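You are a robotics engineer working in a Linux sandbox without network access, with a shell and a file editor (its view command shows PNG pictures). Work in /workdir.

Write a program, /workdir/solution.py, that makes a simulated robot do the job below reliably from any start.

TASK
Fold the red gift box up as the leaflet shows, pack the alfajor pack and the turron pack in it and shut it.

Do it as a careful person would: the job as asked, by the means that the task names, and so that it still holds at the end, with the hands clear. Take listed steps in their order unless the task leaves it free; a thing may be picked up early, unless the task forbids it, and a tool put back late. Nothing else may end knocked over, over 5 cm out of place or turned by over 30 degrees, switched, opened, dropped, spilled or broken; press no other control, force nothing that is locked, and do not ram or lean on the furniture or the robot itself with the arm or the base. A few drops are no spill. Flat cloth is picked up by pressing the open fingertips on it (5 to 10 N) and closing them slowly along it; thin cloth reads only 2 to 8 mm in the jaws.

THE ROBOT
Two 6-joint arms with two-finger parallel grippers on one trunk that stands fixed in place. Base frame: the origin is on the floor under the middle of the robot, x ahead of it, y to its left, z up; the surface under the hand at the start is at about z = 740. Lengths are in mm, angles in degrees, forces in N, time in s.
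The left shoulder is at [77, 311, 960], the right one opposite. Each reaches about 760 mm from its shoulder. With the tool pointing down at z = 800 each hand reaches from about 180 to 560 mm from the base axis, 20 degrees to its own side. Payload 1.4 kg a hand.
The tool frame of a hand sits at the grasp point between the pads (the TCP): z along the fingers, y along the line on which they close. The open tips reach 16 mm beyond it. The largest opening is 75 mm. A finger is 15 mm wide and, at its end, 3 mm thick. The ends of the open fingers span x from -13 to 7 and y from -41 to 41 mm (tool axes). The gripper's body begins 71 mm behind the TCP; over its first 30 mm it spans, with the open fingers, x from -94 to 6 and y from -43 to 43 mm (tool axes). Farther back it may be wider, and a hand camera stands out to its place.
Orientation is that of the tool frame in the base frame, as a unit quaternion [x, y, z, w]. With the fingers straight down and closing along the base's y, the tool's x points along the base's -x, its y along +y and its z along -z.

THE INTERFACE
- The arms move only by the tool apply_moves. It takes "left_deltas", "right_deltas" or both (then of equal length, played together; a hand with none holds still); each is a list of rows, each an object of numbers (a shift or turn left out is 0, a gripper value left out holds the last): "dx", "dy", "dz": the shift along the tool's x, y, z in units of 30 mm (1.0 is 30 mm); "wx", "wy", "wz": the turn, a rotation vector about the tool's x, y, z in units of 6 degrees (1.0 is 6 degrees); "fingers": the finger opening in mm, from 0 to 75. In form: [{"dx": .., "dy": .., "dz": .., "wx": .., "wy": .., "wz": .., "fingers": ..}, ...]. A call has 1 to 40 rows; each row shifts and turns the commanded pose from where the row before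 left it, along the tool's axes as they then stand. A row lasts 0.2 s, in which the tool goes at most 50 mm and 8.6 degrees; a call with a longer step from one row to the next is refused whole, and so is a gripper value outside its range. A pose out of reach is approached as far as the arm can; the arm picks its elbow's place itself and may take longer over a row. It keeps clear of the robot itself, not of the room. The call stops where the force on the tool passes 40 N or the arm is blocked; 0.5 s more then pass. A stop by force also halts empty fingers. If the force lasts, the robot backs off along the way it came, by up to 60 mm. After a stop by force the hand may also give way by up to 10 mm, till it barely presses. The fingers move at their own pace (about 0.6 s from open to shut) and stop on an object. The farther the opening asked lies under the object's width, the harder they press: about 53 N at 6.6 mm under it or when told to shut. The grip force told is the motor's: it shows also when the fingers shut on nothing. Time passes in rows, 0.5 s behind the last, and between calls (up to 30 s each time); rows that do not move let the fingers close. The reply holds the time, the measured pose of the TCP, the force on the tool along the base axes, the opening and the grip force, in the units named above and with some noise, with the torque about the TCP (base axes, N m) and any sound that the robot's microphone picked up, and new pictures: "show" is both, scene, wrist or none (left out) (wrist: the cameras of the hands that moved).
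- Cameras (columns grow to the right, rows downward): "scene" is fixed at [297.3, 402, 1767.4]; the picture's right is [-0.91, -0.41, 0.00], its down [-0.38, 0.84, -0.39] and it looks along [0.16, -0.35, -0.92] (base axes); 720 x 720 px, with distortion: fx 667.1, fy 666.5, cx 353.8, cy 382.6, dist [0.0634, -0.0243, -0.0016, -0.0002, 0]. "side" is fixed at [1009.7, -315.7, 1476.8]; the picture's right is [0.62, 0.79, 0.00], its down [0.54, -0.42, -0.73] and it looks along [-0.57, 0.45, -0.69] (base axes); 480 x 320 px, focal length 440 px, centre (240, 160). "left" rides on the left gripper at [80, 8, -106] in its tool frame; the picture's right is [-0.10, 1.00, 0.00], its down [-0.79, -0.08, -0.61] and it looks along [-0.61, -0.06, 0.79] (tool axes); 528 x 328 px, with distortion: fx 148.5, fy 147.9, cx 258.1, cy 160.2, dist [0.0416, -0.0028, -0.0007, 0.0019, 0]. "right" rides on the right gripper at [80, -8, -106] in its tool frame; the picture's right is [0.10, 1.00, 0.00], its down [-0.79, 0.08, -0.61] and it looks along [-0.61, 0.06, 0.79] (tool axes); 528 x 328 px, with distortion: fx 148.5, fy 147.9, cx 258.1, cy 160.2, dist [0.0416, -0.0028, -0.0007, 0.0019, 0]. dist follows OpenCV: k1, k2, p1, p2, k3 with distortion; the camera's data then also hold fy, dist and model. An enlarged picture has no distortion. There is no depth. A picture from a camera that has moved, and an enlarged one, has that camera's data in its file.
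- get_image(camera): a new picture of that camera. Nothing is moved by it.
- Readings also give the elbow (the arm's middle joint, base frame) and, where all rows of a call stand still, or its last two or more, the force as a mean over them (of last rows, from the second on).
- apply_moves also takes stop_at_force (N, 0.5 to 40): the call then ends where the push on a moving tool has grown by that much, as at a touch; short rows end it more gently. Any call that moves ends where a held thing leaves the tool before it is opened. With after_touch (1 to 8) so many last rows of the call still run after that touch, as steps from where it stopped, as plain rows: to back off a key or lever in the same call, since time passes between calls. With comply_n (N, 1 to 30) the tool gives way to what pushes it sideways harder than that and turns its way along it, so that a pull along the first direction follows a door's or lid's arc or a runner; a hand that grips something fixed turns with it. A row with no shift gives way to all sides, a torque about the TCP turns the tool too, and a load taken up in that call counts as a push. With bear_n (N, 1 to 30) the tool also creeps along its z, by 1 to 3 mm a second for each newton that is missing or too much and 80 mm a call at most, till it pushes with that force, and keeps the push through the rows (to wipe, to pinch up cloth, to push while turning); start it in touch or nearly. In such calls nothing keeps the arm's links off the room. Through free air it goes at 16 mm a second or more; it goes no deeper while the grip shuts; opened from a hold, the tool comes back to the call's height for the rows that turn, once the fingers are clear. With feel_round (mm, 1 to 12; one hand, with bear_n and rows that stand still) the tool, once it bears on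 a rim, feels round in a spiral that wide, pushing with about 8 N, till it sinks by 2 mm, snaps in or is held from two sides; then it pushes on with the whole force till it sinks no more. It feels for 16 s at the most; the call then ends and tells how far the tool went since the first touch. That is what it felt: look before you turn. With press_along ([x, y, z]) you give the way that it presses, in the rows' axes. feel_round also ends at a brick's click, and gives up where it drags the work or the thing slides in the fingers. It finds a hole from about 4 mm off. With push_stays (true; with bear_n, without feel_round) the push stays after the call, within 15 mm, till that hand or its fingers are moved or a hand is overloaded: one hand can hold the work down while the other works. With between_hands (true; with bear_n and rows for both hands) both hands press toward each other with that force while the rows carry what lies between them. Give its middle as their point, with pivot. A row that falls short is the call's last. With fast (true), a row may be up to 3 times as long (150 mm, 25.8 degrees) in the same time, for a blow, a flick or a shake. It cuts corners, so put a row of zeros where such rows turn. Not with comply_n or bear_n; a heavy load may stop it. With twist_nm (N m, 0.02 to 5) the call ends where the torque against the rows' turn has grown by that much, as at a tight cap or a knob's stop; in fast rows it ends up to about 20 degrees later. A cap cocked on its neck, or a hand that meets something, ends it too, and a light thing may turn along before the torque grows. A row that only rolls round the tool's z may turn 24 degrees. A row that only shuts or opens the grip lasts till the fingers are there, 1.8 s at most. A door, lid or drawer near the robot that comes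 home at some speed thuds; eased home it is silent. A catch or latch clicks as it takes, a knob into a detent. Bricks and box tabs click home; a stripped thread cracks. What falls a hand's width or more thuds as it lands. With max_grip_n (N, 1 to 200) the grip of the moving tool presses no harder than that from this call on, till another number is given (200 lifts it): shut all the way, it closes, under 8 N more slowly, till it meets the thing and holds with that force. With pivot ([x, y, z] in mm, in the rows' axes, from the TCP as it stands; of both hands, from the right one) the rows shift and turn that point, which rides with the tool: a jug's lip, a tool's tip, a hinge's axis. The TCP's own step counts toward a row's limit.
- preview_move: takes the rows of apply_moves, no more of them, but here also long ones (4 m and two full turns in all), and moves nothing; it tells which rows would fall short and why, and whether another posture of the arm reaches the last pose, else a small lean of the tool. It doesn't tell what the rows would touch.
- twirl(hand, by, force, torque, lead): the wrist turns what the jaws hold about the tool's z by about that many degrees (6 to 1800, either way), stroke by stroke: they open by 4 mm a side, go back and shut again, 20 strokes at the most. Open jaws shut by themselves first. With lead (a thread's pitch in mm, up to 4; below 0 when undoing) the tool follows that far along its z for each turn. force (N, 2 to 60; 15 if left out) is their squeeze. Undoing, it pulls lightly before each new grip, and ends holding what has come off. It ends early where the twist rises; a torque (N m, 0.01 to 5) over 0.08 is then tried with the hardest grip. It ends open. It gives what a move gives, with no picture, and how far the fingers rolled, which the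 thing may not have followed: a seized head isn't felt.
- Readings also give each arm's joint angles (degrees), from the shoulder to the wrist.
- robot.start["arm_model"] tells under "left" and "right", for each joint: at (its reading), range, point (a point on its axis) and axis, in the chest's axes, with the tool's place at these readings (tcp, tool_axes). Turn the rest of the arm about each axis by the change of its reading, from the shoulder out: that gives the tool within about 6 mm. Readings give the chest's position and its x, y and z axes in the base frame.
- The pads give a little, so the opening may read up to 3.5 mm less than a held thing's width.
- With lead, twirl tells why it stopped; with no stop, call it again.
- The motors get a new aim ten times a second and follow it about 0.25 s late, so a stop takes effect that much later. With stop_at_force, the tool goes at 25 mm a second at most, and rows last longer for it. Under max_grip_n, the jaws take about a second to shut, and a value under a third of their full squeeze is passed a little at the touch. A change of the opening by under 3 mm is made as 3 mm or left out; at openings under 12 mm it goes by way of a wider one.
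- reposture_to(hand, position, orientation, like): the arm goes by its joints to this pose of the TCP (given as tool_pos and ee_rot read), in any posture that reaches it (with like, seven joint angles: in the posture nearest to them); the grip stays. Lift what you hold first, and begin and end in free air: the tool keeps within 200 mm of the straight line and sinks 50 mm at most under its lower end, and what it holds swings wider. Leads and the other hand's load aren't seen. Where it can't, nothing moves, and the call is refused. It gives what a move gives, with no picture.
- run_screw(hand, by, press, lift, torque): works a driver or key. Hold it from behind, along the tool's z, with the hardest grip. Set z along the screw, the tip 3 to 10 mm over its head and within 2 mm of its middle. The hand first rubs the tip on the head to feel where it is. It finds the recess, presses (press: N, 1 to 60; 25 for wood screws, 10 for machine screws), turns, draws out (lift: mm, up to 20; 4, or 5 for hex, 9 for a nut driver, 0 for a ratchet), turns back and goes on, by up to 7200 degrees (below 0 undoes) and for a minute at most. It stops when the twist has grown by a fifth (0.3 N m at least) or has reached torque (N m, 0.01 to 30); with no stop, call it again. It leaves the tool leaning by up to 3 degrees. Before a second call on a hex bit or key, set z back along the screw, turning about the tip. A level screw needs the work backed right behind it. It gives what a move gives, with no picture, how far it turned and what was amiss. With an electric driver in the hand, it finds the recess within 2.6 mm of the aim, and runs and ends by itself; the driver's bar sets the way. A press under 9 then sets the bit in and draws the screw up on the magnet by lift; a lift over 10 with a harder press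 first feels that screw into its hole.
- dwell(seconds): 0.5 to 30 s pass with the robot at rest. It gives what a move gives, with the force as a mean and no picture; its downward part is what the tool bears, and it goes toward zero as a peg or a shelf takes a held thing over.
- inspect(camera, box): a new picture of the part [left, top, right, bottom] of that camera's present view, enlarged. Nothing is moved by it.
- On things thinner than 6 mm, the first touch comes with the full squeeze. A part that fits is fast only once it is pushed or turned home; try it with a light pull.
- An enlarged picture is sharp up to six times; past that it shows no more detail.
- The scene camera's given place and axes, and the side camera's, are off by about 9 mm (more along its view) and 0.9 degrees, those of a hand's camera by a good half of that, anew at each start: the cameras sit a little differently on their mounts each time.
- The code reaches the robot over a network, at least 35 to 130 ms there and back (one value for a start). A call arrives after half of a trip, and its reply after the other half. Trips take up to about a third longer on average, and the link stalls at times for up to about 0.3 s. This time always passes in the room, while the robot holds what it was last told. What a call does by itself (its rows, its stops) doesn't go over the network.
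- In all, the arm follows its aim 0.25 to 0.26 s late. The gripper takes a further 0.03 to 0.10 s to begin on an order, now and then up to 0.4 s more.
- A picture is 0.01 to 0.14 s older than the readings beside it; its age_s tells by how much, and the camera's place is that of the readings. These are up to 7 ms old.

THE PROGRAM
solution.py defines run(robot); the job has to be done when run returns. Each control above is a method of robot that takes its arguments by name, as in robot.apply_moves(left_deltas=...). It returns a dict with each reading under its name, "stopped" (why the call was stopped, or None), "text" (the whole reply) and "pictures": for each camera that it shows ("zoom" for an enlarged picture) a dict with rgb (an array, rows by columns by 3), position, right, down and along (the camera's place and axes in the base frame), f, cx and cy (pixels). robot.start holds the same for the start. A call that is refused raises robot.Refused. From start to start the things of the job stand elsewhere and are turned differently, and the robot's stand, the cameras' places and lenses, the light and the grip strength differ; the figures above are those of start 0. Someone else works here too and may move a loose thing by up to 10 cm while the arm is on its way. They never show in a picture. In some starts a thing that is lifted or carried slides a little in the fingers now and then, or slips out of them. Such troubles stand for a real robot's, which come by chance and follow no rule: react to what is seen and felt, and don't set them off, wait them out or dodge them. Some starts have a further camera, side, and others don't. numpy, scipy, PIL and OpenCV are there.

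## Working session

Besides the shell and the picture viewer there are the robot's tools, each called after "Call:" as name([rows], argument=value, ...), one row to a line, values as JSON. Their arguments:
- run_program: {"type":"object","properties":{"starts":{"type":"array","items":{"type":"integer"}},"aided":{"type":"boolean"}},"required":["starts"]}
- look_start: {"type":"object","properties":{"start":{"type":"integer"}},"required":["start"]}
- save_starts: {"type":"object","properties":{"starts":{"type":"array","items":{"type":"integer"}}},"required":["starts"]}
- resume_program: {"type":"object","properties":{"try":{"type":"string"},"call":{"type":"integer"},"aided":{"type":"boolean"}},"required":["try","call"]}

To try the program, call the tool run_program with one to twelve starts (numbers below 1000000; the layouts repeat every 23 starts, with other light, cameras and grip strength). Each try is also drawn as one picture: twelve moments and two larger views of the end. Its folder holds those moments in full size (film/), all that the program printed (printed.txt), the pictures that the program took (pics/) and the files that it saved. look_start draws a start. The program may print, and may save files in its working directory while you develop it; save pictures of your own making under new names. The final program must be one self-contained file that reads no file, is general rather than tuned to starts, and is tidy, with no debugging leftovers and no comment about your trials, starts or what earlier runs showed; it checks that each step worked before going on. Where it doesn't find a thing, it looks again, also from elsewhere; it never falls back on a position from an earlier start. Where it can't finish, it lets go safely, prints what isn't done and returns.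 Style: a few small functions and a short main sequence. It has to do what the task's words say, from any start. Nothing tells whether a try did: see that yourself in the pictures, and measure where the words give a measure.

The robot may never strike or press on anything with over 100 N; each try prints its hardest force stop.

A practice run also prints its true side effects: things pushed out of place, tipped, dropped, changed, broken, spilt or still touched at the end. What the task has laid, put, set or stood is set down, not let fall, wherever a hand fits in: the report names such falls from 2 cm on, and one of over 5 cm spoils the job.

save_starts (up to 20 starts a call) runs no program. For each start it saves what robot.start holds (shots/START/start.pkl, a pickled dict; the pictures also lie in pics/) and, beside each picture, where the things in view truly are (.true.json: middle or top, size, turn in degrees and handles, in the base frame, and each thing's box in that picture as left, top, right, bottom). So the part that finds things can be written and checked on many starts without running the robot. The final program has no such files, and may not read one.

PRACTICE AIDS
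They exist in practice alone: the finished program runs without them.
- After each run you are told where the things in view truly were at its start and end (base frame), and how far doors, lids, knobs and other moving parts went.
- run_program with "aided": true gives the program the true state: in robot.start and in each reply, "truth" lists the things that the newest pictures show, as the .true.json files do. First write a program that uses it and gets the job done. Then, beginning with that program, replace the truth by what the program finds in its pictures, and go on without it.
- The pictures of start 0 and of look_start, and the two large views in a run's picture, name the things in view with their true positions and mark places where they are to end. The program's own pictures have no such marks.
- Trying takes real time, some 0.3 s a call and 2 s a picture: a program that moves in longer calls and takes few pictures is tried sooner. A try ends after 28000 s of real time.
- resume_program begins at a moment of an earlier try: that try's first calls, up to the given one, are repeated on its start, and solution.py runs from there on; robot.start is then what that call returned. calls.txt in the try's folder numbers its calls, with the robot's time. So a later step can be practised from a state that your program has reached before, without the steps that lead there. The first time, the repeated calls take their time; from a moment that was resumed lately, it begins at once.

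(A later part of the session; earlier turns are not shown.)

```bash
cd /workdir && cat src/a_geo.py src/c_arm.py
```

```text
"""Fold the red gift box as its leaflet shows, pack the alfajor and the turron in it and shut it."""
import re
from contextlib import suppress
from itertools import product, zip_longest
from typing import NamedTuple

import cv2
import numpy as np
from scipy.ndimage import map_coordinates
from scipy.optimize import least_squares
from scipy.signal import fftconvolve
from scipy.spatial import cKDTree
from scipy.spatial.transform import Rotation

TABLE = 740.0
CARD = 3.0
X, Y, Z = np.eye(3)


class Failed(Exception):
    """A step did not work and the job cannot go on."""


# ---------------------------------------------------------------- poses (4 x 4 matrices, mm and degrees)

def sin(degrees):
    return np.sin(np.radians(degrees))


def cos(degrees):
    return np.cos(np.radians(degrees))


def unit(v):
    return np.asarray(v, float) / np.linalg.norm(v)


def pose(shift=(0, 0, 0), turn=(0, 0, 0)):
    T = np.eye(4)
    T[:3, :3] = cv2.Rodrigues(np.radians(np.asarray(turn, float)))[0]
    T[:3, 3] = shift
    return T


def about(point, turn):
    """A turn round an axis through the point."""
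    return pose(point, turn) @ pose(-np.asarray(point, float))


def on_table(x, y, yaw):
    return pose((x, y, TABLE), yaw * Z)


def place(T, points):
    return np.asarray(points, float) @ T[:3, :3].T + T[:3, 3]


def step(A, B):
    """Shift and turn from A to B, in A's axes."""
    D = inv(A) @ B
    return D[:3, 3], Rotation.from_matrix(D[:3, :3]).as_rotvec(degrees=True)


def yaw_of(T):
    return np.degrees(np.arctan2(T[1, 0], T[0, 0]))


def is_near(A, B, slack):
    """Whether two poses are within so many millimetres, and a quarter as many degrees, of each other."""
    return (np.linalg.norm(step(A, B), axis=1) < (slack, slack / 4)).all()


def wrap(angle):
    return (angle + 180) % 360 - 180


def first_good(options, merit, enough):
    """The first option with enough merit, else the one with the most."""
    best = (-np.inf, None)
    for option in options:
        best = max(best, (merit(option), option), key=lambda rated: rated[0])
        if best[0] >= enough:
            break
    return best[1]


inv = np.linalg.inv


# ---------------------------------------------------------------- the box
# Box axes: origin under the middle of the floor, x along its length, y toward the lid, z up.
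# A panel is (parent, point on its crease, way it points when flat, outline on the flat blank).

def mirrored(half):
    return half + [(-x, y) for x, y in reversed(half)]


def make_panels():
    wall = [(90.8, 59), (90.8, 124)]
    ear = [(90, 62.7), (144.7, 62.7), (144.7, 105.8), (120.3, 119.7), (90, 121.8)]
    wing = [(82, 125.8), (96, 130.5), (109.4, 138.2), (123.5, 153.6), (137.4, 176), (137.4, 212), (82, 231.3)]
    panels = {
        "floor": (None, (0, 0), Y, mirrored([(93.2, -59), (93.2, 59)])),
        "front": ("floor", (0, -59), -Y, mirrored([(x, -y) for x, y in wall] + [(10.6, -124), (7.5, -116.5), (1, -113.5)])),
        "back": ("floor", (0, 59), Y, mirrored(wall)),
        "lid": ("back", (0, 124.2), Y, mirrored([(82.4, 124.2), (82.4, 238.8)])),
        "flap": ("lid", (0, 239), Y, mirrored([(77.1, 239), (77.1, 275), (74.3, 286), (66.5, 293.8), (54.5, 296.4)])),
    }
    for name, s in (("left", -1), ("right", 1)):
        for part, parent, crease, outline in (
                ("front ear", "front", 90, [(x, -y) for x, y in ear]),
                ("back ear", "back", 90, ear),
                ("outer", "floor", 93.2, [(93.2, -60.3), (158.6, -60.3), (158.6, 60.3), (93.2, 60.3)]),
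                ("top", name + " outer", 158.3, [(158.3, -56.4), (165.1, -56.1), (165.1, 56.1), (158.3, 56.4)]),
                ("inner", name + " top", 165.1, [(165.1, -56.1), (228, -53), (228, 53), (165.1, 56.1)]),
                ("wing", "lid", 82, wing)):
            panels[f"{name} {part}"] = (parent, (s * crease, 0), s * X, [(s * x, y) for x, y in outline])
    return panels


PANELS = make_panels()
OUTLINES = {name: np.array([(x, y, CARD / 2) for x, y in panel[3]]) for name, panel in PANELS.items()}
BLANK = np.concatenate(list(OUTLINES.values()))


def fold(box, angles):
    """Where each panel of the flat blank gets to, with the box at this pose and these creases bent."""
    frames = {None: box}
    for name, (parent, crease, way, _) in PANELS.items():
        frames[name] = frames[parent]
        if angles.get(name):
            frames[name] = frames[parent] @ about((*crease, CARD / 2), angles[name] * np.array([way[1], -way[0], 0]))
    return frames


# ---------------------------------------------------------------- the arms

LINKS = np.array([(20, 0, 0), (0, 0, 264), (-60, 0, 245), (0, 0, 74), (0, 0, 0), (44, 0, 166.3)])
AXES = np.array([Z, Y, Y, Y, X, Z])
LIMITS = np.array([(-148, -88, 30, -88, -88, -118), (148, 118, 175, 88, 88, 118)])
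SPRINGS = np.array([235, 265, 235, 18.5, 18.5, 18.5]) * 1e3  # N mm per radian
UNREAD_SPRINGS = np.repeat([1100e3, 250e3], 3)  # the part of that give which the readings do not show
ERROR_SIZES = np.repeat([3, 3, 20, 2, 6, 1], 3)  # of the joints' zeros, the shoulder's pose and the camera's mount
BODY = [*product((-95, -44, 7), (-47, 0, 47), [-60]), *product([101], (-21, 21), (-106, -134))]  # the gripper's outermost points
HAND = BODY + [*product((-74, -14, 45), [0], [-120]), (-44, 0, -166), *product([0], (-30, 0, 30), (16, -20)), *product([-45], (-40, 40), [-30])]
SLOW, STEADY, FAST = 6, 25, 100  # mm a row


class Goal(NamedTuple):
    """A true pose of the tool, the fingers' opening, and the force that the tips are to put on something at this y of the tool."""
    pose: np.ndarray
    fingers: float = None
    force: np.ndarray = np.zeros(3)
    finger: float = 0


def tool(tip, along, bulge, finger=0):
    """The tool with its tip at a point; finger is the y of that point on the tool, bulge the way its body stands out."""
    z = unit(along)
    y = unit(np.cross(bulge, z))
    T = pose(tip)
    T[:3, :3] = np.c_[np.cross(y, z), y, z]
    return T @ pose((-1, -finger, -16))


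def tip_height(T, opening):
    corners = [(x, y * (opening / 2 + 2.5), 16) for x in (-5, 7) for y in (-1, 1)]
    return place(T, corners)[:, 2].min() - TABLE


def resting(T, opening, height):
    """The pose shifted so that the lowest corner of the fingertips is this high above the table."""
    return pose((height - tip_height(T, opening)) * Z) @ T


def raised(T, by):
    return pose(by * Z) @ T


class Arm:
    """An arm's kinematics, with the errors by which its true poses differ from the ones it reads."""

    def __init__(self, name, side):
        self.name, self.side = name, side
        self.shoulder = np.array([60, 300 * side, 960])
        self.errors = np.zeros(18)
        self.drop = self.rests = 0
        self.command = self.read = self.force = self.opening = None

    def take(self, reading):
        self.read = pose(reading[self.name + "_tool_pos"])
        self.read[:3, :3] = Rotation.from_quat(reading[self.name + "_ee_rot"]).as_matrix()
        self.force = np.array(reading[self.name + "_contact_force"])
        self.opening = reading[self.name + "_gripper_width"]

    def rest(self):
        """In free air the arm rests about where it was sent, so the mean of such readings tells what it holds for its command."""
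        self.rests += 1
        self.command = self.command @ pose(*np.divide(step(self.command, self.read), min(self.rests, 8)))

    def chain(self, joints):
        """The frames of the six joints and of the tool."""
        frames = [pose(self.shoulder)]
        for angle, axis, link in zip(joints, AXES, LINKS):
            frames.append(frames[-1] @ pose(turn=angle * axis) @ pose(link))
        return frames

    def joints(self, T):
        """The joint angles that give this pose; not numbers if it is out of reach."""
        wrist = place(T, -LINKS[5]) - self.shoulder
        bearing = np.degrees(np.arctan2(wrist[1], wrist[0]))
        pitch, roll, spin = Rotation.from_matrix((pose(turn=-bearing * Z) @ T)[:3, :3]).as_euler("YXZ", degrees=True)
        pitch = (pitch + 30) % 360 - 30
        out, up = np.hypot(*wrist[:2]) - 20 - 74 * sin(pitch), wrist[2] - 74 * cos(pitch)
        upper, fore = np.linalg.norm(LINKS[1:3], axis=1)
        bend = (out ** 2 + up ** 2 - upper ** 2 - fore ** 2) / (2 * upper * fore)
        bend = np.arccos(bend) if abs(bend) < 1 else np.nan
        lift = np.degrees(np.arctan2(out, up) - np.arctan2(fore * np.sin(bend), upper + fore * np.cos(bend)))
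        elbow = np.degrees(bend + np.arctan2(60, 245))
        return np.array([bearing, lift, elbow, pitch - lift - elbow, roll, spin])

    def base(self):
        return pose(self.errors[6:9] - self.drop * Z) @ about(self.shoulder, self.errors[9:12])

    def give(self, joints, force, springs, finger=0):
        """How far the soft joints give to a force on the fingertips."""
        *frames, end = self.chain(joints)
        levers = [np.cross(F[:3, :3] @ axis, place(end, (0, finger, 16)) - F[:3, 3]) for F, axis in zip(frames, AXES)]
        return np.degrees(np.array(levers) @ force / springs)

    def placed(self, joints):
        """The tool's true pose at these readings of the joints."""
        return self.base() @ self.chain(joints + self.errors[:6])[-1]

    def true(self, read=None, force=np.zeros(3)):
        joints = self.joints(self.read if read is None else read)
        return self.placed(joints + self.give(joints, force, UNREAD_SPRINGS))

    def aim(self, goal):
        """The joint angles to ask for, with the lead that the goal's force needs."""
        joints = self.joints(inv(self.base()) @ goal.pose)
        return joints if np.isnan(joints).any() else joints - self.errors[:6] + self.give(joints, goal.force, SPRINGS, goal.finger)

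    def room(self, goal):
        """The degrees that the joints have left, or the millimetres that the hand has, at this goal or the worst of these goals."""
        if not isinstance(goal, Goal):
            return min(map(self.room, goal))
        joints = self.aim(goal)
        clear = place(goal.pose, BODY)[:, 2].min() - TABLE + 4
        return np.nan_to_num(np.min([*joints - LIMITS[0], *LIMITS[1] - joints, clear]), nan=-90)

    def reach(self, goal):
        """The joint angles for a goal. Just outside the arm's range the fingertips keep their place, and the hand turns as it must."""
        def miss(joints):
            shift, turn = step(goal.pose @ pose(16 * Z), self.placed(joints - self.give(joints, goal.force, SPRINGS, goal.finger)) @ pose(16 * Z))
            return np.r_[shift, turn / 4]

        if self.room(goal) > 0:
            return self.aim(goal)
        fit = least_squares(miss, LIMITS.mean(0), bounds=LIMITS)
        dev.log("  stretched", self.name, fit.x, fit.fun * (1, 1, 1, 4, 4, 4))  #D
        if abs(fit.fun).max() > 3 or place(goal.pose, BODY)[:, 2].min() < TABLE - 4:
            raise Failed(f"the {self.name} hand cannot reach {goal.pose[:3, 3].round()}")
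        return fit.x

    def rows(self, goal, count):
        """Rows that take the command to the goal, by the joints."""
        poses = [self.chain(q)[-1] for q in np.linspace(self.joints(self.command), self.reach(goal), count + 1)]
        steps = [step(A, B) for A, B in zip(poses, poses[1:])]
        fingers = {} if goal.fingers is None else {"fingers": float(goal.fingers)}
        return [dict(zip(("dx", "dy", "dz", "wx", "wy", "wz"), np.r_[shift / 30, turn / 6].tolist()), **fingers)
                for shift, turn in steps], poses[-1]

    def row_count(self, goal, pace):
        rows, _ = self.rows(goal, 4)
        sizes = np.linalg.norm(np.array([list(row.values())[:6] for row in rows]).reshape(-1, 2, 3), axis=2) * (30, 6)
        return max(1, int(np.ceil(4 * (sizes / (pace, np.interp(pace, (SLOW, STEADY, FAST), (4, 7, 20)))).max() - 0.01)))

    def parked(self, eye):
        """A pose at the robot's side, in which the hand does not hide the middle of the table from a camera at eye."""
        def aside(goal):
            rays = place(goal.pose, HAND) - eye
            return np.linalg.norm(eye + rays * (TABLE - eye[2]) / rays[:, 2:] - (430, 130, TABLE), axis=1).min()

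        ways = [np.array([cos(bearing), self.side * sin(bearing), 0]) for bearing in (47, 70, 95)]
        return first_good((Goal(tool(self.shoulder + 250 * way, -Z, way)) for way in ways), aside, 280)


class Rig:
    """Both arms and the cameras."""

    def __init__(self, robot):
        self.robot = robot
        self.troubles = Failed, robot.Refused
        self.arms = self.left, self.right = Arm("left", 1), Arm("right", -1)
        self.scene_pose = None
        self.clicks = 0
        self.take(robot.start, rebase=True)

    def take(self, reading, rebase=False):
        self.clicks += reading["text"].count("click")
        for arm in self.arms:
            arm.take(reading)
            if rebase:
                arm.command, arm.rests = arm.read, 0

    def move(self, paths, pace=STEADY, holding=True, **options):
        """Take the arms through their goals, in step with each other.

        A move that is cut short has failed, unless the hands hold nothing and only let card slip from between the fingers.
        """
        rows, legs_done = {arm: [] for arm in paths}, []
        for done, goals in enumerate(zip_longest(*paths.values())):
            legs = [(arm, goal) for arm, goal in zip(paths, goals) if goal]
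            count = max(arm.row_count(goal, pace) for arm, goal in legs)
            legs_done += [done] * count
            for arm, goal in legs:
                more, arm.command = arm.rows(goal, count)
                rows[arm] += more
        total = len(legs_done)
        for first in range(0, total, 40):
            deltas = {arm.name + "_deltas": (rows[arm] + [{"dx": 0}] * total)[first:min(first + 40, total)] for arm in paths}
            reply = self.robot.apply_moves(**deltas, fast=pace > STEADY, **options)
            short = reply["stopped"] or "short by" in reply["text"] and "a pose was out of reach"
            self.take(reply, rebase=short)
            dev.moved(self, paths, reply)  #D
            slipped = re.search(r"row (\d+).*held thing left", short or "")
            if slipped and not holding:
                done = legs_done[min(total, first + int(slipped[1])) - 1]
                return self.move({arm: path[done:] or path[-1:] for arm, path in paths.items()}, pace, holding, **options)
            if short:
                raise Failed("a move was cut short: " + short)
        if pace == FAST:
            for arm in paths:
                arm.rest()

    def wait(self, seconds):
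        self.take(self.robot.dwell(seconds=seconds))

    def picture(self, camera):
        """A view with the pose that the robot states for it."""
        reply = self.robot.get_image(camera=camera)
        dev.saw(reply)  #D
        return View(reply["pictures"][camera])

    def scene_view(self):
        view = self.picture("scene")
        view.pose = self.scene_pose
        for arm in self.arms:
            view.overlook(np.array(arm.chain(arm.joints(arm.read)))[:, :3, 3], 70)
        return view

    def hand_view(self, arm):
        view = self.picture(arm.name)
        view.pose = camera_pose(arm, arm.read, view.pose)
        return view


def camera_pose(arm, read, stated):
    return arm.true(read) @ inv(read) @ stated @ pose(arm.errors[12:15], arm.errors[15:])
```

```bash
cd /workdir && cat src/b_vis.py
```

```text
# ---------------------------------------------------------------- seeing

class View:
    """A picture with its camera's lens and stated pose."""

    def __init__(self, picture):
        self.rgb = cv2.GaussianBlur(np.asarray(picture["rgb"], np.float32), (0, 0), 0.6)
        r, g, b = np.moveaxis(self.rgb, 2, 0)
        self.red = (r - g) / (r + g + 20)
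        self.warm = (r - b) / (r + b + 20)
        self.card = np.where(self.red > 0.28, 1.0, np.where(self.red > 0.03, -1.0, 0.0))  # 0 where the grey robot may hide it
        self.focal = np.array([picture["f"], picture.get("fy", picture["f"])])
        self.centre = np.array([picture["cx"], picture["cy"]])
        self.dist = picture.get("dist", np.zeros(5))
        self.pose = pose(picture["position"])
        self.pose[:3, :3] = Rotation.from_matrix(np.c_[picture["right"], picture["down"], picture["along"]]).as_matrix()

    def project(self, points):
        d = (np.asarray(points, float) - self.pose[:3, 3]) @ self.pose[:3, :3]
        x, y = np.moveaxis(d[..., :2] / np.maximum(d[..., 2:], 1), -1, 0)
        k1, k2, p1, p2, k3 = self.dist
        r2 = np.minimum(x * x + y * y, 6)
        k = 1 + k1 * r2 + k2 * r2 ** 2 + k3 * r2 ** 3
        bent = [x * k + 2 * p1 * x * y + p2 * (r2 + 2 * x * x), y * k + p1 * (r2 + 2 * y * y) + 2 * p2 * x * y]
        return self.centre + self.focal * np.stack(bent, -1)

    def overlook(self, chain, radius):
        """Within the radius of a chain of links, what is not red may hide card."""
        mask = np.zeros(self.red.shape, np.uint8)
        for point in np.linspace(chain[:-1], chain[1:], 8).reshape(-1, 3):
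            cv2.circle(mask, np.int32(self.project(point).clip(-2000, 2000)), int(self.focal[0] * radius / np.linalg.norm(point - self.pose[:3, 3])), 1, -1)
        self.card[(mask > 0) & (self.card < 0)] = 0

    def cover(self, frames):
        """The pixels that the card would cover."""
        mask = np.zeros(self.red.shape, np.float32)
        for name, outline in OUTLINES.items():
            ring = np.linspace(outline, np.roll(outline, -1, 0), 6, axis=1).reshape(-1, 3)
            pixels = np.clip(self.project(face(self, frames[name], ring)), -2000, 2000)
            cv2.fillPoly(mask, [np.int32(pixels * 16)], 1, shift=4)
        return mask


def sample(image, pixels):
    return map_coordinates(image, [pixels[..., 1], pixels[..., 0]], order=1, cval=np.nan)


def face(view, frame, points):
    """Points of a panel, on the face that the camera sees."""
    normal = frame[:3, 2]
    return place(frame, points) + normal * CARD / 2 * np.sign((view.pose[:3, 3] - place(frame, points[0])) @ normal)


def rim_points(outline, spacing=5):
    """Points along a panel's edges, each with the way along the edge and the way out of the panel."""
    rows = []
    for a, b in zip(outline, np.roll(outline, -1, 0)):
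        along, out = unit(b - a), np.cross(unit(b - a), Z)
        out *= np.sign(out @ (a - outline.mean(0)))
        rows += [(a + along * s, along, out) for s in np.arange(3, np.linalg.norm(b - a) - 2.9, spacing)]
    return np.array(rows)


RIMS = {name: rim_points(outline) for name, outline in OUTLINES.items()}


def rim_pixels(view, frames, shift=None):
    """The picture's places of all rim points; shift moves them a millimetre along (1) or out of (2) their edge."""
    return view.project(np.concatenate(
        [face(view, frames[name], rim[:, 0] + (rim[:, shift] if shift else 0)) for name, rim in RIMS.items()]))


def find_edges(view, frames, reach):
    """For the rim points on the card's silhouette: where red ends, looking across the edge by reach pixels."""
    at = rim_pixels(view, frames)
    across = (rim_pixels(view, frames, 1) - at)[:, ::-1] * (1, -1)
    across /= np.linalg.norm(across, axis=1, keepdims=True) + 1e-9
    across *= np.sign(((rim_pixels(view, frames, 2) - at) * across).sum(1, keepdims=True))
    cover = view.cover(frames)
    free = (sample(cover, at + 2.5 * across) < 0.2) & (sample(cover, at + 5 * across) < 0.2)
    offsets = np.arange(-reach - 2, reach + 2.1, 0.5)
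    line = at[:, None] + offsets[:, None] * across[:, None]
    red, warm = sample(view.red, line), sample(view.warm, line)
    drop = np.nan_to_num(red[:, :-8] - red[:, 8:]) * (red[:, :-8] > 0.25) * (red[:, 8:] < 0.25) * (warm[:, 8:] > 0.06)
    window = drop.argmax(1)[:, None] + np.arange(8)
    slope = np.take_along_axis(np.nan_to_num(red[:, :-1] - red[:, 1:]), window, 1).clip(1e-4) ** 2
    found = ((offsets[window] + 0.25) * slope).sum(1) / slope.sum(1)
    return at + found[:, None] * across, across, free & (drop.max(1) > 0.15)


def fit_edges(views, model, x, spread, reaches=(14, 7, 3, 2)):
    """Adjust x, held near its start by spread, till the card's outline fits the views.

    model(x) gives the panels' frames and may set the views' poses. Returns x and the edge points that fit in each view.
    """
    def misses(x):
        frames = model(x)
        return [((rim_pixels(view, frames) - at) * across).sum(1)[ok] for view, (at, across, ok) in zip(views, edges)]

    start = np.array(x, float)
    for reach in reaches:
        frames = model(x)
        edges = [find_edges(view, frames, reach) for view in views]
        soft = reach / 5

        def cost(x):
            miss = np.concatenate(misses(x))
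            return np.r_[np.sign(miss) * soft * np.sqrt(np.log1p((miss / soft) ** 2)), (x - start) / spread]

        x = least_squares(cost, x, x_scale=spread, max_nfev=12).x
    return x, [int((abs(miss) < 1).sum()) for miss in misses(x)]


GRID = 4.0
PLAN = np.stack(np.meshgrid(np.arange(0, 1000, GRID), np.arange(-600, 700, GRID), indexing="ij"), -1)


def from_above(view, image, height=0):
    """The image laid out over PLAN, at a height above the table."""
    return sample(image, view.project(np.dstack([PLAN, np.full(PLAN.shape[:2], TABLE + height)])))


def best_match(evidence, outlines_at, yaws):
    """The pose on the table at which some outlines hold the most evidence; outlines_at(yaw) gives them about the origin."""
    best = (-np.inf, None)
    for yaw in yaws:
        shape = np.zeros((201, 201), np.float32)
        for outline in outlines_at(yaw):
            cv2.fillPoly(shape, [np.int32(outline[:, 1::-1] / GRID + 100.5)], 1)
        score = fftconvolve(evidence, shape[::-1, ::-1], "same")
        if score.max() > best[0]:
            best = (score.max(), on_table(*PLAN[np.unravel_index(score.argmax(), score.shape)], yaw))
    return best[1]


def match_box(view, near, angles, yaws):
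    """Roughly where the box stands, from the red that a view shows; near is a first guess, for the perspective."""
    def outlines_at(yaw):
        frames, eye = fold(on_table(*near[:2, 3], yaw), angles), view.pose[:3, 3]
        rays = [place(frames[name], outline) - eye for name, outline in OUTLINES.items()]
        return [eye + ray * (TABLE - eye[2]) / ray[:, 2:] - near[:3, 3] for ray in rays]

    return best_match(np.nan_to_num(from_above(view, view.card)), outlines_at, yaws)


def match_angles(views, box, angles, free):
    """Roughly how far the free creases are bent, from the red that the views show."""
    def merit(name, angle):
        frames = fold(box, {**angles, name: angle})
        return sum((view.cover(frames) * view.card).sum() for view in views) - 2 * abs(angle - angles.get(name, 0))

    for name in free:
        angles = {**angles, name: max(range(0, 121, 4), key=lambda angle: merit(name, angle))}
    return angles


def find_blank(view):
    """The flat blank's pose as this view has it; the view's own pose is put right by the blank's outline."""
    box = match_box(view, on_table(0, 0, 0), {}, range(0, 360, 4))
    frames, stated = fold(box, {}), view.pose

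    def model(x):
        view.pose = stated @ pose(x[:3], x[3:])
        return frames

    _, (points,) = fit_edges([view], model, np.zeros(6), np.array([30, 30, 30, 6, 6, 6]))
    if points < 80:
        raise Failed("the flat box is not to be seen")
    return box


def free_room(view, box):
    """The bare table round the flat blank: its near edge (x), its far end (x), and where the packs and their board begin (y)."""
    card = cv2.dilate(np.uint8(from_above(view, view.cover(fold(box, {}))) > 0), np.ones((5, 5)))
    shades = [np.log(from_above(view, view.rgb[..., colour]) + 15) for colour in (0, 2)]
    edges = np.uint8((sum(np.hypot(*np.gradient(shade)) for shade in shades) > 0.13) & (card == 0))
    lines = cv2.morphologyEx(cv2.dilate(edges, np.ones((2, 1))), cv2.MORPH_OPEN, np.ones((1, 16)))
    xs, ys = PLAN[:, 0, 0], PLAN[0, :, 1]
    x, y, _ = place(box, (0, 50, 0))
    near = max(xs[(xs < 350) & (cv2.dilate(lines, np.ones((5, 1)))[:, abs(ys) < 380].sum(1) > 75)], default=x - 150)
    far = min(xs[(xs > near + 400) & (edges[:, abs(ys - 170) < 220].sum(1) > 8)], default=near + 450)
    packs = [top for score, top in (find_label(view, name, MID_TABLE, 380) for name in LABELS) if score > SEEN]
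    margins = np.array([*product((-1, 1), (-1, 1), [0])]) * (70, 50 if len(packs) == 2 else 140, 0)
    right = max((place(top, margins)[:, 1].max() for top in packs), default=y - 250)
    return near, far, right


def draw_label(ground, ink, name, cuts, foot, bars=(), rings=()):
    """A pack's top, a pixel to the millimetre: its name (letters between the cuts along x, from foot up to y = 19), bars and rings."""
    def pixel(x, y):
        return int(4 * x + 210), int(4 * y + 96)

    label = np.full((192, 420, 3), ground, np.float32)
    for letter, begin, end in zip(name, cuts, cuts[1:]):
        glyph = cv2.putText(np.zeros((90, 90), np.uint8), letter, (6, 78), cv2.FONT_HERSHEY_TRIPLEX, 3, 1, 5)
        x, y, width, height = cv2.boundingRect(glyph)
        (left, low), (right, high) = pixel(begin + 0.3, foot), pixel(end - 0.3, 19)
        label[low:high, left:right][cv2.resize(glyph[y + height:y:-1, x:x + width], (right - left, high - low)) > 0] = ink
    for a, b, colour in bars:
        cv2.rectangle(label, pixel(*a), pixel(*b), colour, -1)
    for ring in rings:
        cv2.circle(label, pixel(*ring), 37, (205, 198, 197), -1)
        cv2.circle(label, pixel(*ring), 37, (165, 110, 60), 7)
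    return cv2.resize(label, (105, 48), interpolation=cv2.INTER_AREA)


MID_TABLE = pose((450, -100, TABLE + 28))
SEEN = 0.62  # the least match of a label that is really there
LABELS = {
    "alfajor": draw_label((200, 187, 165), (105, 70, 40), "ALFAJORES", (-46, -34, -24, -15, -4.5, 3, 15, 27.5, 37.5, 46), 7.5,
                          [((27, -16), (38, -9), (160, 138, 115)), ((42, -18), (47, -11), (160, 138, 115))], [(x, -9.5) for x in (-36.3, -14, 8.5)]),
    "turron": draw_label((85, 35, 105), (205, 180, 165), "TURRON", np.linspace(-47.5, 46.5, 7), 5,
                         [((26, -17.4), (47.5, -11.4), (140, 105, 135)), ((-47, -19.9), (19.7, -0.4), (195, 155, 105))]),
}


def detail(image, grid):
    """The print in an image with this many millimetres to the pixel, rid of shadows and glare."""
    image = np.log(image.clip(0) + 30)
    return cv2.GaussianBlur(image, (0, 0), 1.2 / grid) - cv2.GaussianBlur(image, (0, 0), 7 / grid)


def match_label(view, name, near, reach, yaws, grid=1):
    """How well a pack's label matches at best, and its pose there: in the plane of near, within reach of it, turned by one of the yaws."""
    margin = slice(4 // grid, -4 // grid)
    label = detail(cv2.resize(cv2.GaussianBlur(LABELS[name], (0, 0), 1), None, fx=1 / grid, fy=1 / grid), grid)[margin, margin]
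    steps = np.arange(-reach - 60, reach + 60.1, grid)
    pixels = np.float32(view.project(place(near, np.stack(np.meshgrid(steps, steps, [0]), -1)[:, :, 0])))
    flat = cv2.remap(view.rgb, pixels, None, cv2.INTER_LINEAR)
    flat = detail(flat + np.float32(np.random.default_rng(0).normal(0, 2, flat.shape)), grid)  # the noise keeps blank places from matching
    middle, best = (len(steps) - 1) / 2, (-1, near)
    for yaw in yaws:
        turned = cv2.warpAffine(flat, cv2.getRotationMatrix2D((middle, middle), yaw, 1), flat.shape[:2], borderMode=cv2.BORDER_REFLECT)
        _, score, _, corner = cv2.minMaxLoc(cv2.matchTemplate(turned, label, cv2.TM_CCOEFF_NORMED))
        if score > best[0]:
            shift = grid * (corner + (np.array(label.shape[1::-1]) - 1) / 2 - middle)
            best = (score, near @ pose(turn=yaw * Z) @ pose((*shift, 0)))
    return best


def find_label(view, name, near, reach):
    """The match and the pose of a pack's top, at any turn, lying on the board or on the table."""
    _, rough = match_label(view, name, near, reach, range(0, 360, 6), 2)
    return max((match_label(view, name, raised(rough, TABLE + top - rough[2, 3]), 20, range(-5, 6)) for top in (28, 20)), key=lambda fit: fit[0] + fit[1][2, 3] / 250)
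```

```bash
cd /workdir && cat src/d_job.py
```

```text
# ---------------------------------------------------------------- keeping track of the box

class Job:
    """The robot, and what is known of the box and of the room round it."""

    def __init__(self, robot):
        self.rig = Rig(robot)
        self.box = None
        self.angles = {}
        self.loose = []  # the creases whose angles are measured at each look
        self.near = self.far = self.right = None


def fit_box(views, box, angles, free, spread, reaches):
    """The box's pose and the angles of its free creases that fit the views, and how many edge points agree."""
    def state(x):
        return box @ pose((x[0], x[1], 0), x[2] * Z), {**angles, **dict(zip(free, x[3:]))}

    start = [0, 0, 0] + [angles.get(name, 0) for name in free]
    x, points = fit_edges(views, lambda x: fold(*state(x)), start, np.array([spread, spread, spread / 3] + [15] * len(free)), reaches)
    return *state(x), sum(points)


def locate(job, arms=(), free=()):
    """Look where the box is and how far some creases are bent; returns how far it lay from where it was thought to be."""
    before, view, turn = job.box, job.rig.scene_view(), 88 if job.angles else 180
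    dev.keep(job, "scene", view, free)  #D
    guesses = (before, match_box(view, before, job.angles, yaw_of(before) + np.arange(-turn, turn + 1, 4)))
    fits = [fit_box([view], box, match_angles([view], box, job.angles, free), free, 10, (10, 5, 2)) for box in guesses]
    box, angles, points = fits[fits[1][2] > fits[0][2] + 25]
    dev.log("  scene fit", box[:2, 3], round(yaw_of(box), 1), [f[2] for f in fits], {k: round(angles[k]) for k in free})  #D
    if arms:
        views = [job.rig.hand_view(arm) for arm in arms]
        for arm, seen in zip(arms, views): dev.keep(job, arm.name, seen, free)  #D
        box, angles, more = fit_box(views, box, angles, free, 2, (5, 3, 2))
        points += more
        dev.log("  hand fit", box[:2, 3], round(yaw_of(box), 1), more, {k: round(angles[k]) for k in free})  #D
    if points < 30 and np.average(view.card, weights=view.cover(fold(box, angles)) + 1e-9) < 0.1:
        raise Failed("the box is not to be seen")
    job.box, job.angles = box, angles
    return np.linalg.norm(place(before, OUTLINES["floor"]) - place(box, OUTLINES["floor"]), axis=1).max()


def within_reach(arm, paths, enough=12):
    """The first of these paths for which the joints have enough room, else the one with the most."""
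    return first_good(paths, arm.room, enough)


def lifted(arm, goal, by):
    """The goal raised, with the hand leaning out from the shoulder where it would not reach otherwise."""
    T = raised(goal.pose, by)
    axis = unit(np.cross(T[:3, 3] - arm.shoulder, Z))
    return within_reach(arm, (Goal(about(T[:3, 3], lean * axis) @ T, goal.fingers) for lean in (0, by / 8, by / 4)), 4)


def route(job, arm, goal):
    """A way up, across and down to the goal that keeps the hand as clear of the box and of the table as its reach allows."""
    frames = fold(on_table(0, 0, 0) if job.box is None else job.box, job.angles)
    card = cKDTree(np.concatenate([place(frames[name], np.linspace(rim[::2, 0], OUTLINES[name].mean(0), 5).reshape(-1, 3)) for name, rim in RIMS.items()]))

    def merit(way):
        if arm.room(way) < 0:
            return arm.room(way) - 1e9
        stops = [arm.joints(arm.command), *map(arm.aim, way)]
        joints = [q for a, b in zip(stops, stops[1:]) for q in np.linspace(a, b, 2 + int(abs(b - a).max() / 3))[1:]]
        hand = np.concatenate([place(arm.placed(q), HAND) for q in joints])
        gaps = np.minimum(card.query(hand, distance_upper_bound=30)[0], hand[:, 2] - TABLE - 25)
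        return -((30 - gaps).clip(0) ** 2).sum()

    goal = goal._replace(pose=arm.placed(arm.reach(goal).clip(*LIMITS + [[1], [-1]])))
    ups = [lifted(arm, Goal(arm.true()), by) for by in (0, 50, 110, 190)]
    downs = [lifted(arm, goal, by) for by in (60, 25, 0, 120, 200)]
    return first_good(([up, down, goal] for down in downs for up in ups), merit, -1)


def go(job, goals):
    job.rig.move({arm: route(job, arm, goal) for arm, goal in goals.items()}, FAST)


def park(job, *arms):
    go(job, {arm: arm.parked(job.rig.scene_pose[:3, 3]) for arm in arms})


def survey(job):
    """Find the blank and the bare table round it."""
    rig = job.rig
    rig.scene_pose = rig.picture("scene").pose
    park(job, *rig.arms)
    view = rig.scene_view()
    job.box = find_blank(view)
    rig.scene_pose = view.pose
    job.near, job.far, job.right = free_room(view, job.box)
    dev.log("box", job.box[:2, 3], round(yaw_of(job.box)), "room", job.near, job.far, job.right)  #D


def viewpoint(arm, target, forward, sideways, spin):
    """A pose from which the hand's camera sees the target; the leans and the spin count from the way out of the shoulder."""
    out = unit((target - arm.shoulder) * (1, 1, 0))
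    T = pose(turn=arm.side * sideways * out + forward * np.cross(out, Z)) @ pose(turn=arm.side * spin * Z) @ tool((0, 0, 0), -Z, out)
    sight = T[:3, :3] @ (-0.6, 0, 0.8)
    T[:3, 3] = target + 120 * Z - 130 * sight * (1, 1, 0)
    return within_reach(arm, [Goal(pose(-back * out) @ T, 75) for back in range(0, 400, 20)], 6)


def calibrate(job, arm):
    """Work out an arm's errors from its camera's views of the flat blank."""
    rig, shots = job.rig, []
    for lean in ((0, 0, 0), (0, -38, -10), (20, -30, -70), (30, 0, -40), (25, 15, 30), (0, 25, 85), (-5, -15, 50)):
        goal = viewpoint(arm, np.maximum(place(job.box, (0, 50, 0)), (430, 0, 0)), *lean)
        rig.move({arm: [goal, goal]}, FAST)
        view = rig.picture(arm.name)
        shots.append((view, arm.read, view.pose))
    park(job, arm)
    if locate(job) > 2:
        return False
    frames = fold(job.box, {})

    def model(errors):
        arm.errors = errors
        for view, read, stated in shots:
            view.pose = camera_pose(arm, read, stated)
        return frames

    arm.errors, points = fit_edges([shot[0] for shot in shots], model, np.zeros(18), ERROR_SIZES, (28, 20, 12, 6, 3, 2))
    dev.log("calibrated", arm.name, arm.errors, points)  #D
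    return min(points) > 50


def learn_arms(job):
    for arm in job.rig.arms:
        if not any(calibrate(job, arm) for _ in range(3)):
            raise Failed(f"the {arm.name} hand's camera does not agree with the arm")


# ---------------------------------------------------------------- sliding the flat blank

HUB = np.array([0, 52, 0])  # the blank lies within 252 mm of this point
SPOTS = [(0, 267, 0), (0, -88, 0)] + [(s * x, y, 0) for x, y in ((192, 0), (126, 0), (116, -90), (116, 90), (104, 190)) for s in (-1, 1)]  # best first


def pressing(arm, point, force, sideways=0):
    """The shut fingertips on the card at this point. The hand leans back as the reach asks, and to its own side, which makes it yield."""
    reach, out = np.linalg.norm((point - arm.shoulder)[:2]), unit((point - arm.shoulder) * (1, 1, 0))
    back, aside = np.interp(reach, (400, 640), (0, 45)), arm.side * np.interp(reach, (480, 640), (sideways, sideways / 2))
    along = cos(aside) * (sin(back) * out - cos(back) * Z) + sin(aside) * np.cross(out, Z)
    return Goal(resting(tool(point, along, out), 0, CARD), 0, force)


def bear_down(job, paths):
    """Move with the fingertips pressed on the card; where they come to rest tells how far off each arm's height is. Returns whether all press."""
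    job.rig.move(paths)
    firm = {arm: arm.force[2] > -0.5 * path[-1].force[2] for arm, path in paths.items()}
    for arm, path in paths.items():
        high = (place(arm.true(force=arm.force), 16 * Z) - place(path[-1].pose, 16 * Z))[2]
        arm.drop += high if firm[arm] else min(high, -1.5)
    return all(firm.values())


def press(job, goals):
    """Set the fingertips down and press, in stages."""
    for _ in range(4):
        drops = np.array([arm.drop for arm in goals])
        job.rig.move({arm: [Goal(raised(goal.pose, height), goal.fingers) for height in (6, 0)] for arm, goal in goals.items()}, 10)
        firm = [bear_down(job, {arm: [goal._replace(force=share * goal.force)] for arm, goal in goals.items()}) for share in (0.4, 0.8, 1)]
        dev.log("  drop", [round(float(arm.drop), 1) for arm in goals], firm)  #D
        if firm[-1] and abs(drops - [arm.drop for arm in goals]).max() < 4:
            return
    raise Failed("the fingertips do not come to press on the card")


def slide_course(job, target):
    """Poses for the blank: to where it has room to turn, round, and on to the target."""
    start, turn = job.box, wrap(yaw_of(target) - yaw_of(job.box))
    hub = place(target, HUB)
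    if abs(turn) > 25:
        hub[:2] = min(hub[0], job.far - 258), max(hub[1], job.right + 258)
    stops = [np.r_[place(start, HUB)[:2], 0], np.r_[hub[:2], 0], np.r_[hub[:2], turn], np.r_[place(target, HUB)[:2], turn]]
    course = [x for a, b in zip(stops, stops[1:]) for x in np.linspace(a, b, 1 + round(abs((b - a) / (20, 20, 6)).max()))[1:]]
    return [start] + [on_table(x, y, yaw_of(start) + yaw) @ pose(-HUB) for x, y, yaw in course]


def best_stroke(job, course):
    """The two spots by which the hands can take the blank farthest along its course, as their tracks."""
    tracks = [np.array([place(box, spot) for box in course]) for spot in SPOTS]

    def can_press(arm, track):
        reach = np.linalg.norm((track - arm.shoulder)[:, :2], axis=1)
        return (reach > 200) & (reach < 640) & (track[:, 0] > max(job.near + 20, 230))

    def length(pair):
        left, right = (tracks[spot] for spot in pair)
        good = can_press(job.rig.left, left) & can_press(job.rig.right, right) & (left[:, 1] - right[:, 1] > 110)
        return int(np.cumprod(good).sum()) * (np.linalg.norm(left[0] - right[0]) > 280)

    pair = max(sorted(product(range(len(SPOTS)), repeat=2), key=sum), key=length)
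    return [tracks[spot][:length(pair)] for spot in pair]


def slide_blank(job, target):
    """Slide the flat blank to the target under the fingertips of both hands; as these creep on the card, in short strokes."""
    rig = job.rig
    for _ in range(24):
        locate(job)
        if is_near(job.box, target, 26):
            return
        course = slide_course(job, target)[:6]
        tracks = dict(zip(rig.arms, best_stroke(job, course)))
        count = len(tracks[rig.left])
        dev.log("stroke", count, "of", len(course), [place(inv(job.box), t[:1]) for t in tracks.values()])  #D
        if count < 2:
            break
        downs = {arm: pressing(arm, track[0], -9 * Z, 38) for arm, track in tracks.items()}
        go(job, {arm: Goal(raised(goal.pose, 25), 0) for arm, goal in downs.items()})
        if locate(job) < 12:
            press(job, downs)
            bear_down(job, {arm: [pressing(arm, b, 4.5 * unit(b - a) - 9 * Z, 38) for a, b in zip(track, track[1:])] for arm, track in tracks.items()})
            job.box = course[count - 1]
        rig.move({arm: [Goal(raised(arm.true(), height)) for height in (10, 70)] for arm in rig.arms})
    raise Failed("the flat box could not be slid into reach")


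def lay_out(job):
    """Lay the blank with its lid to the left, where each hand gets at one of the long walls."""
    slide_blank(job, on_table(min(max(400, job.near + 125), job.far - 245), max(90, job.right + 165), 10))
```

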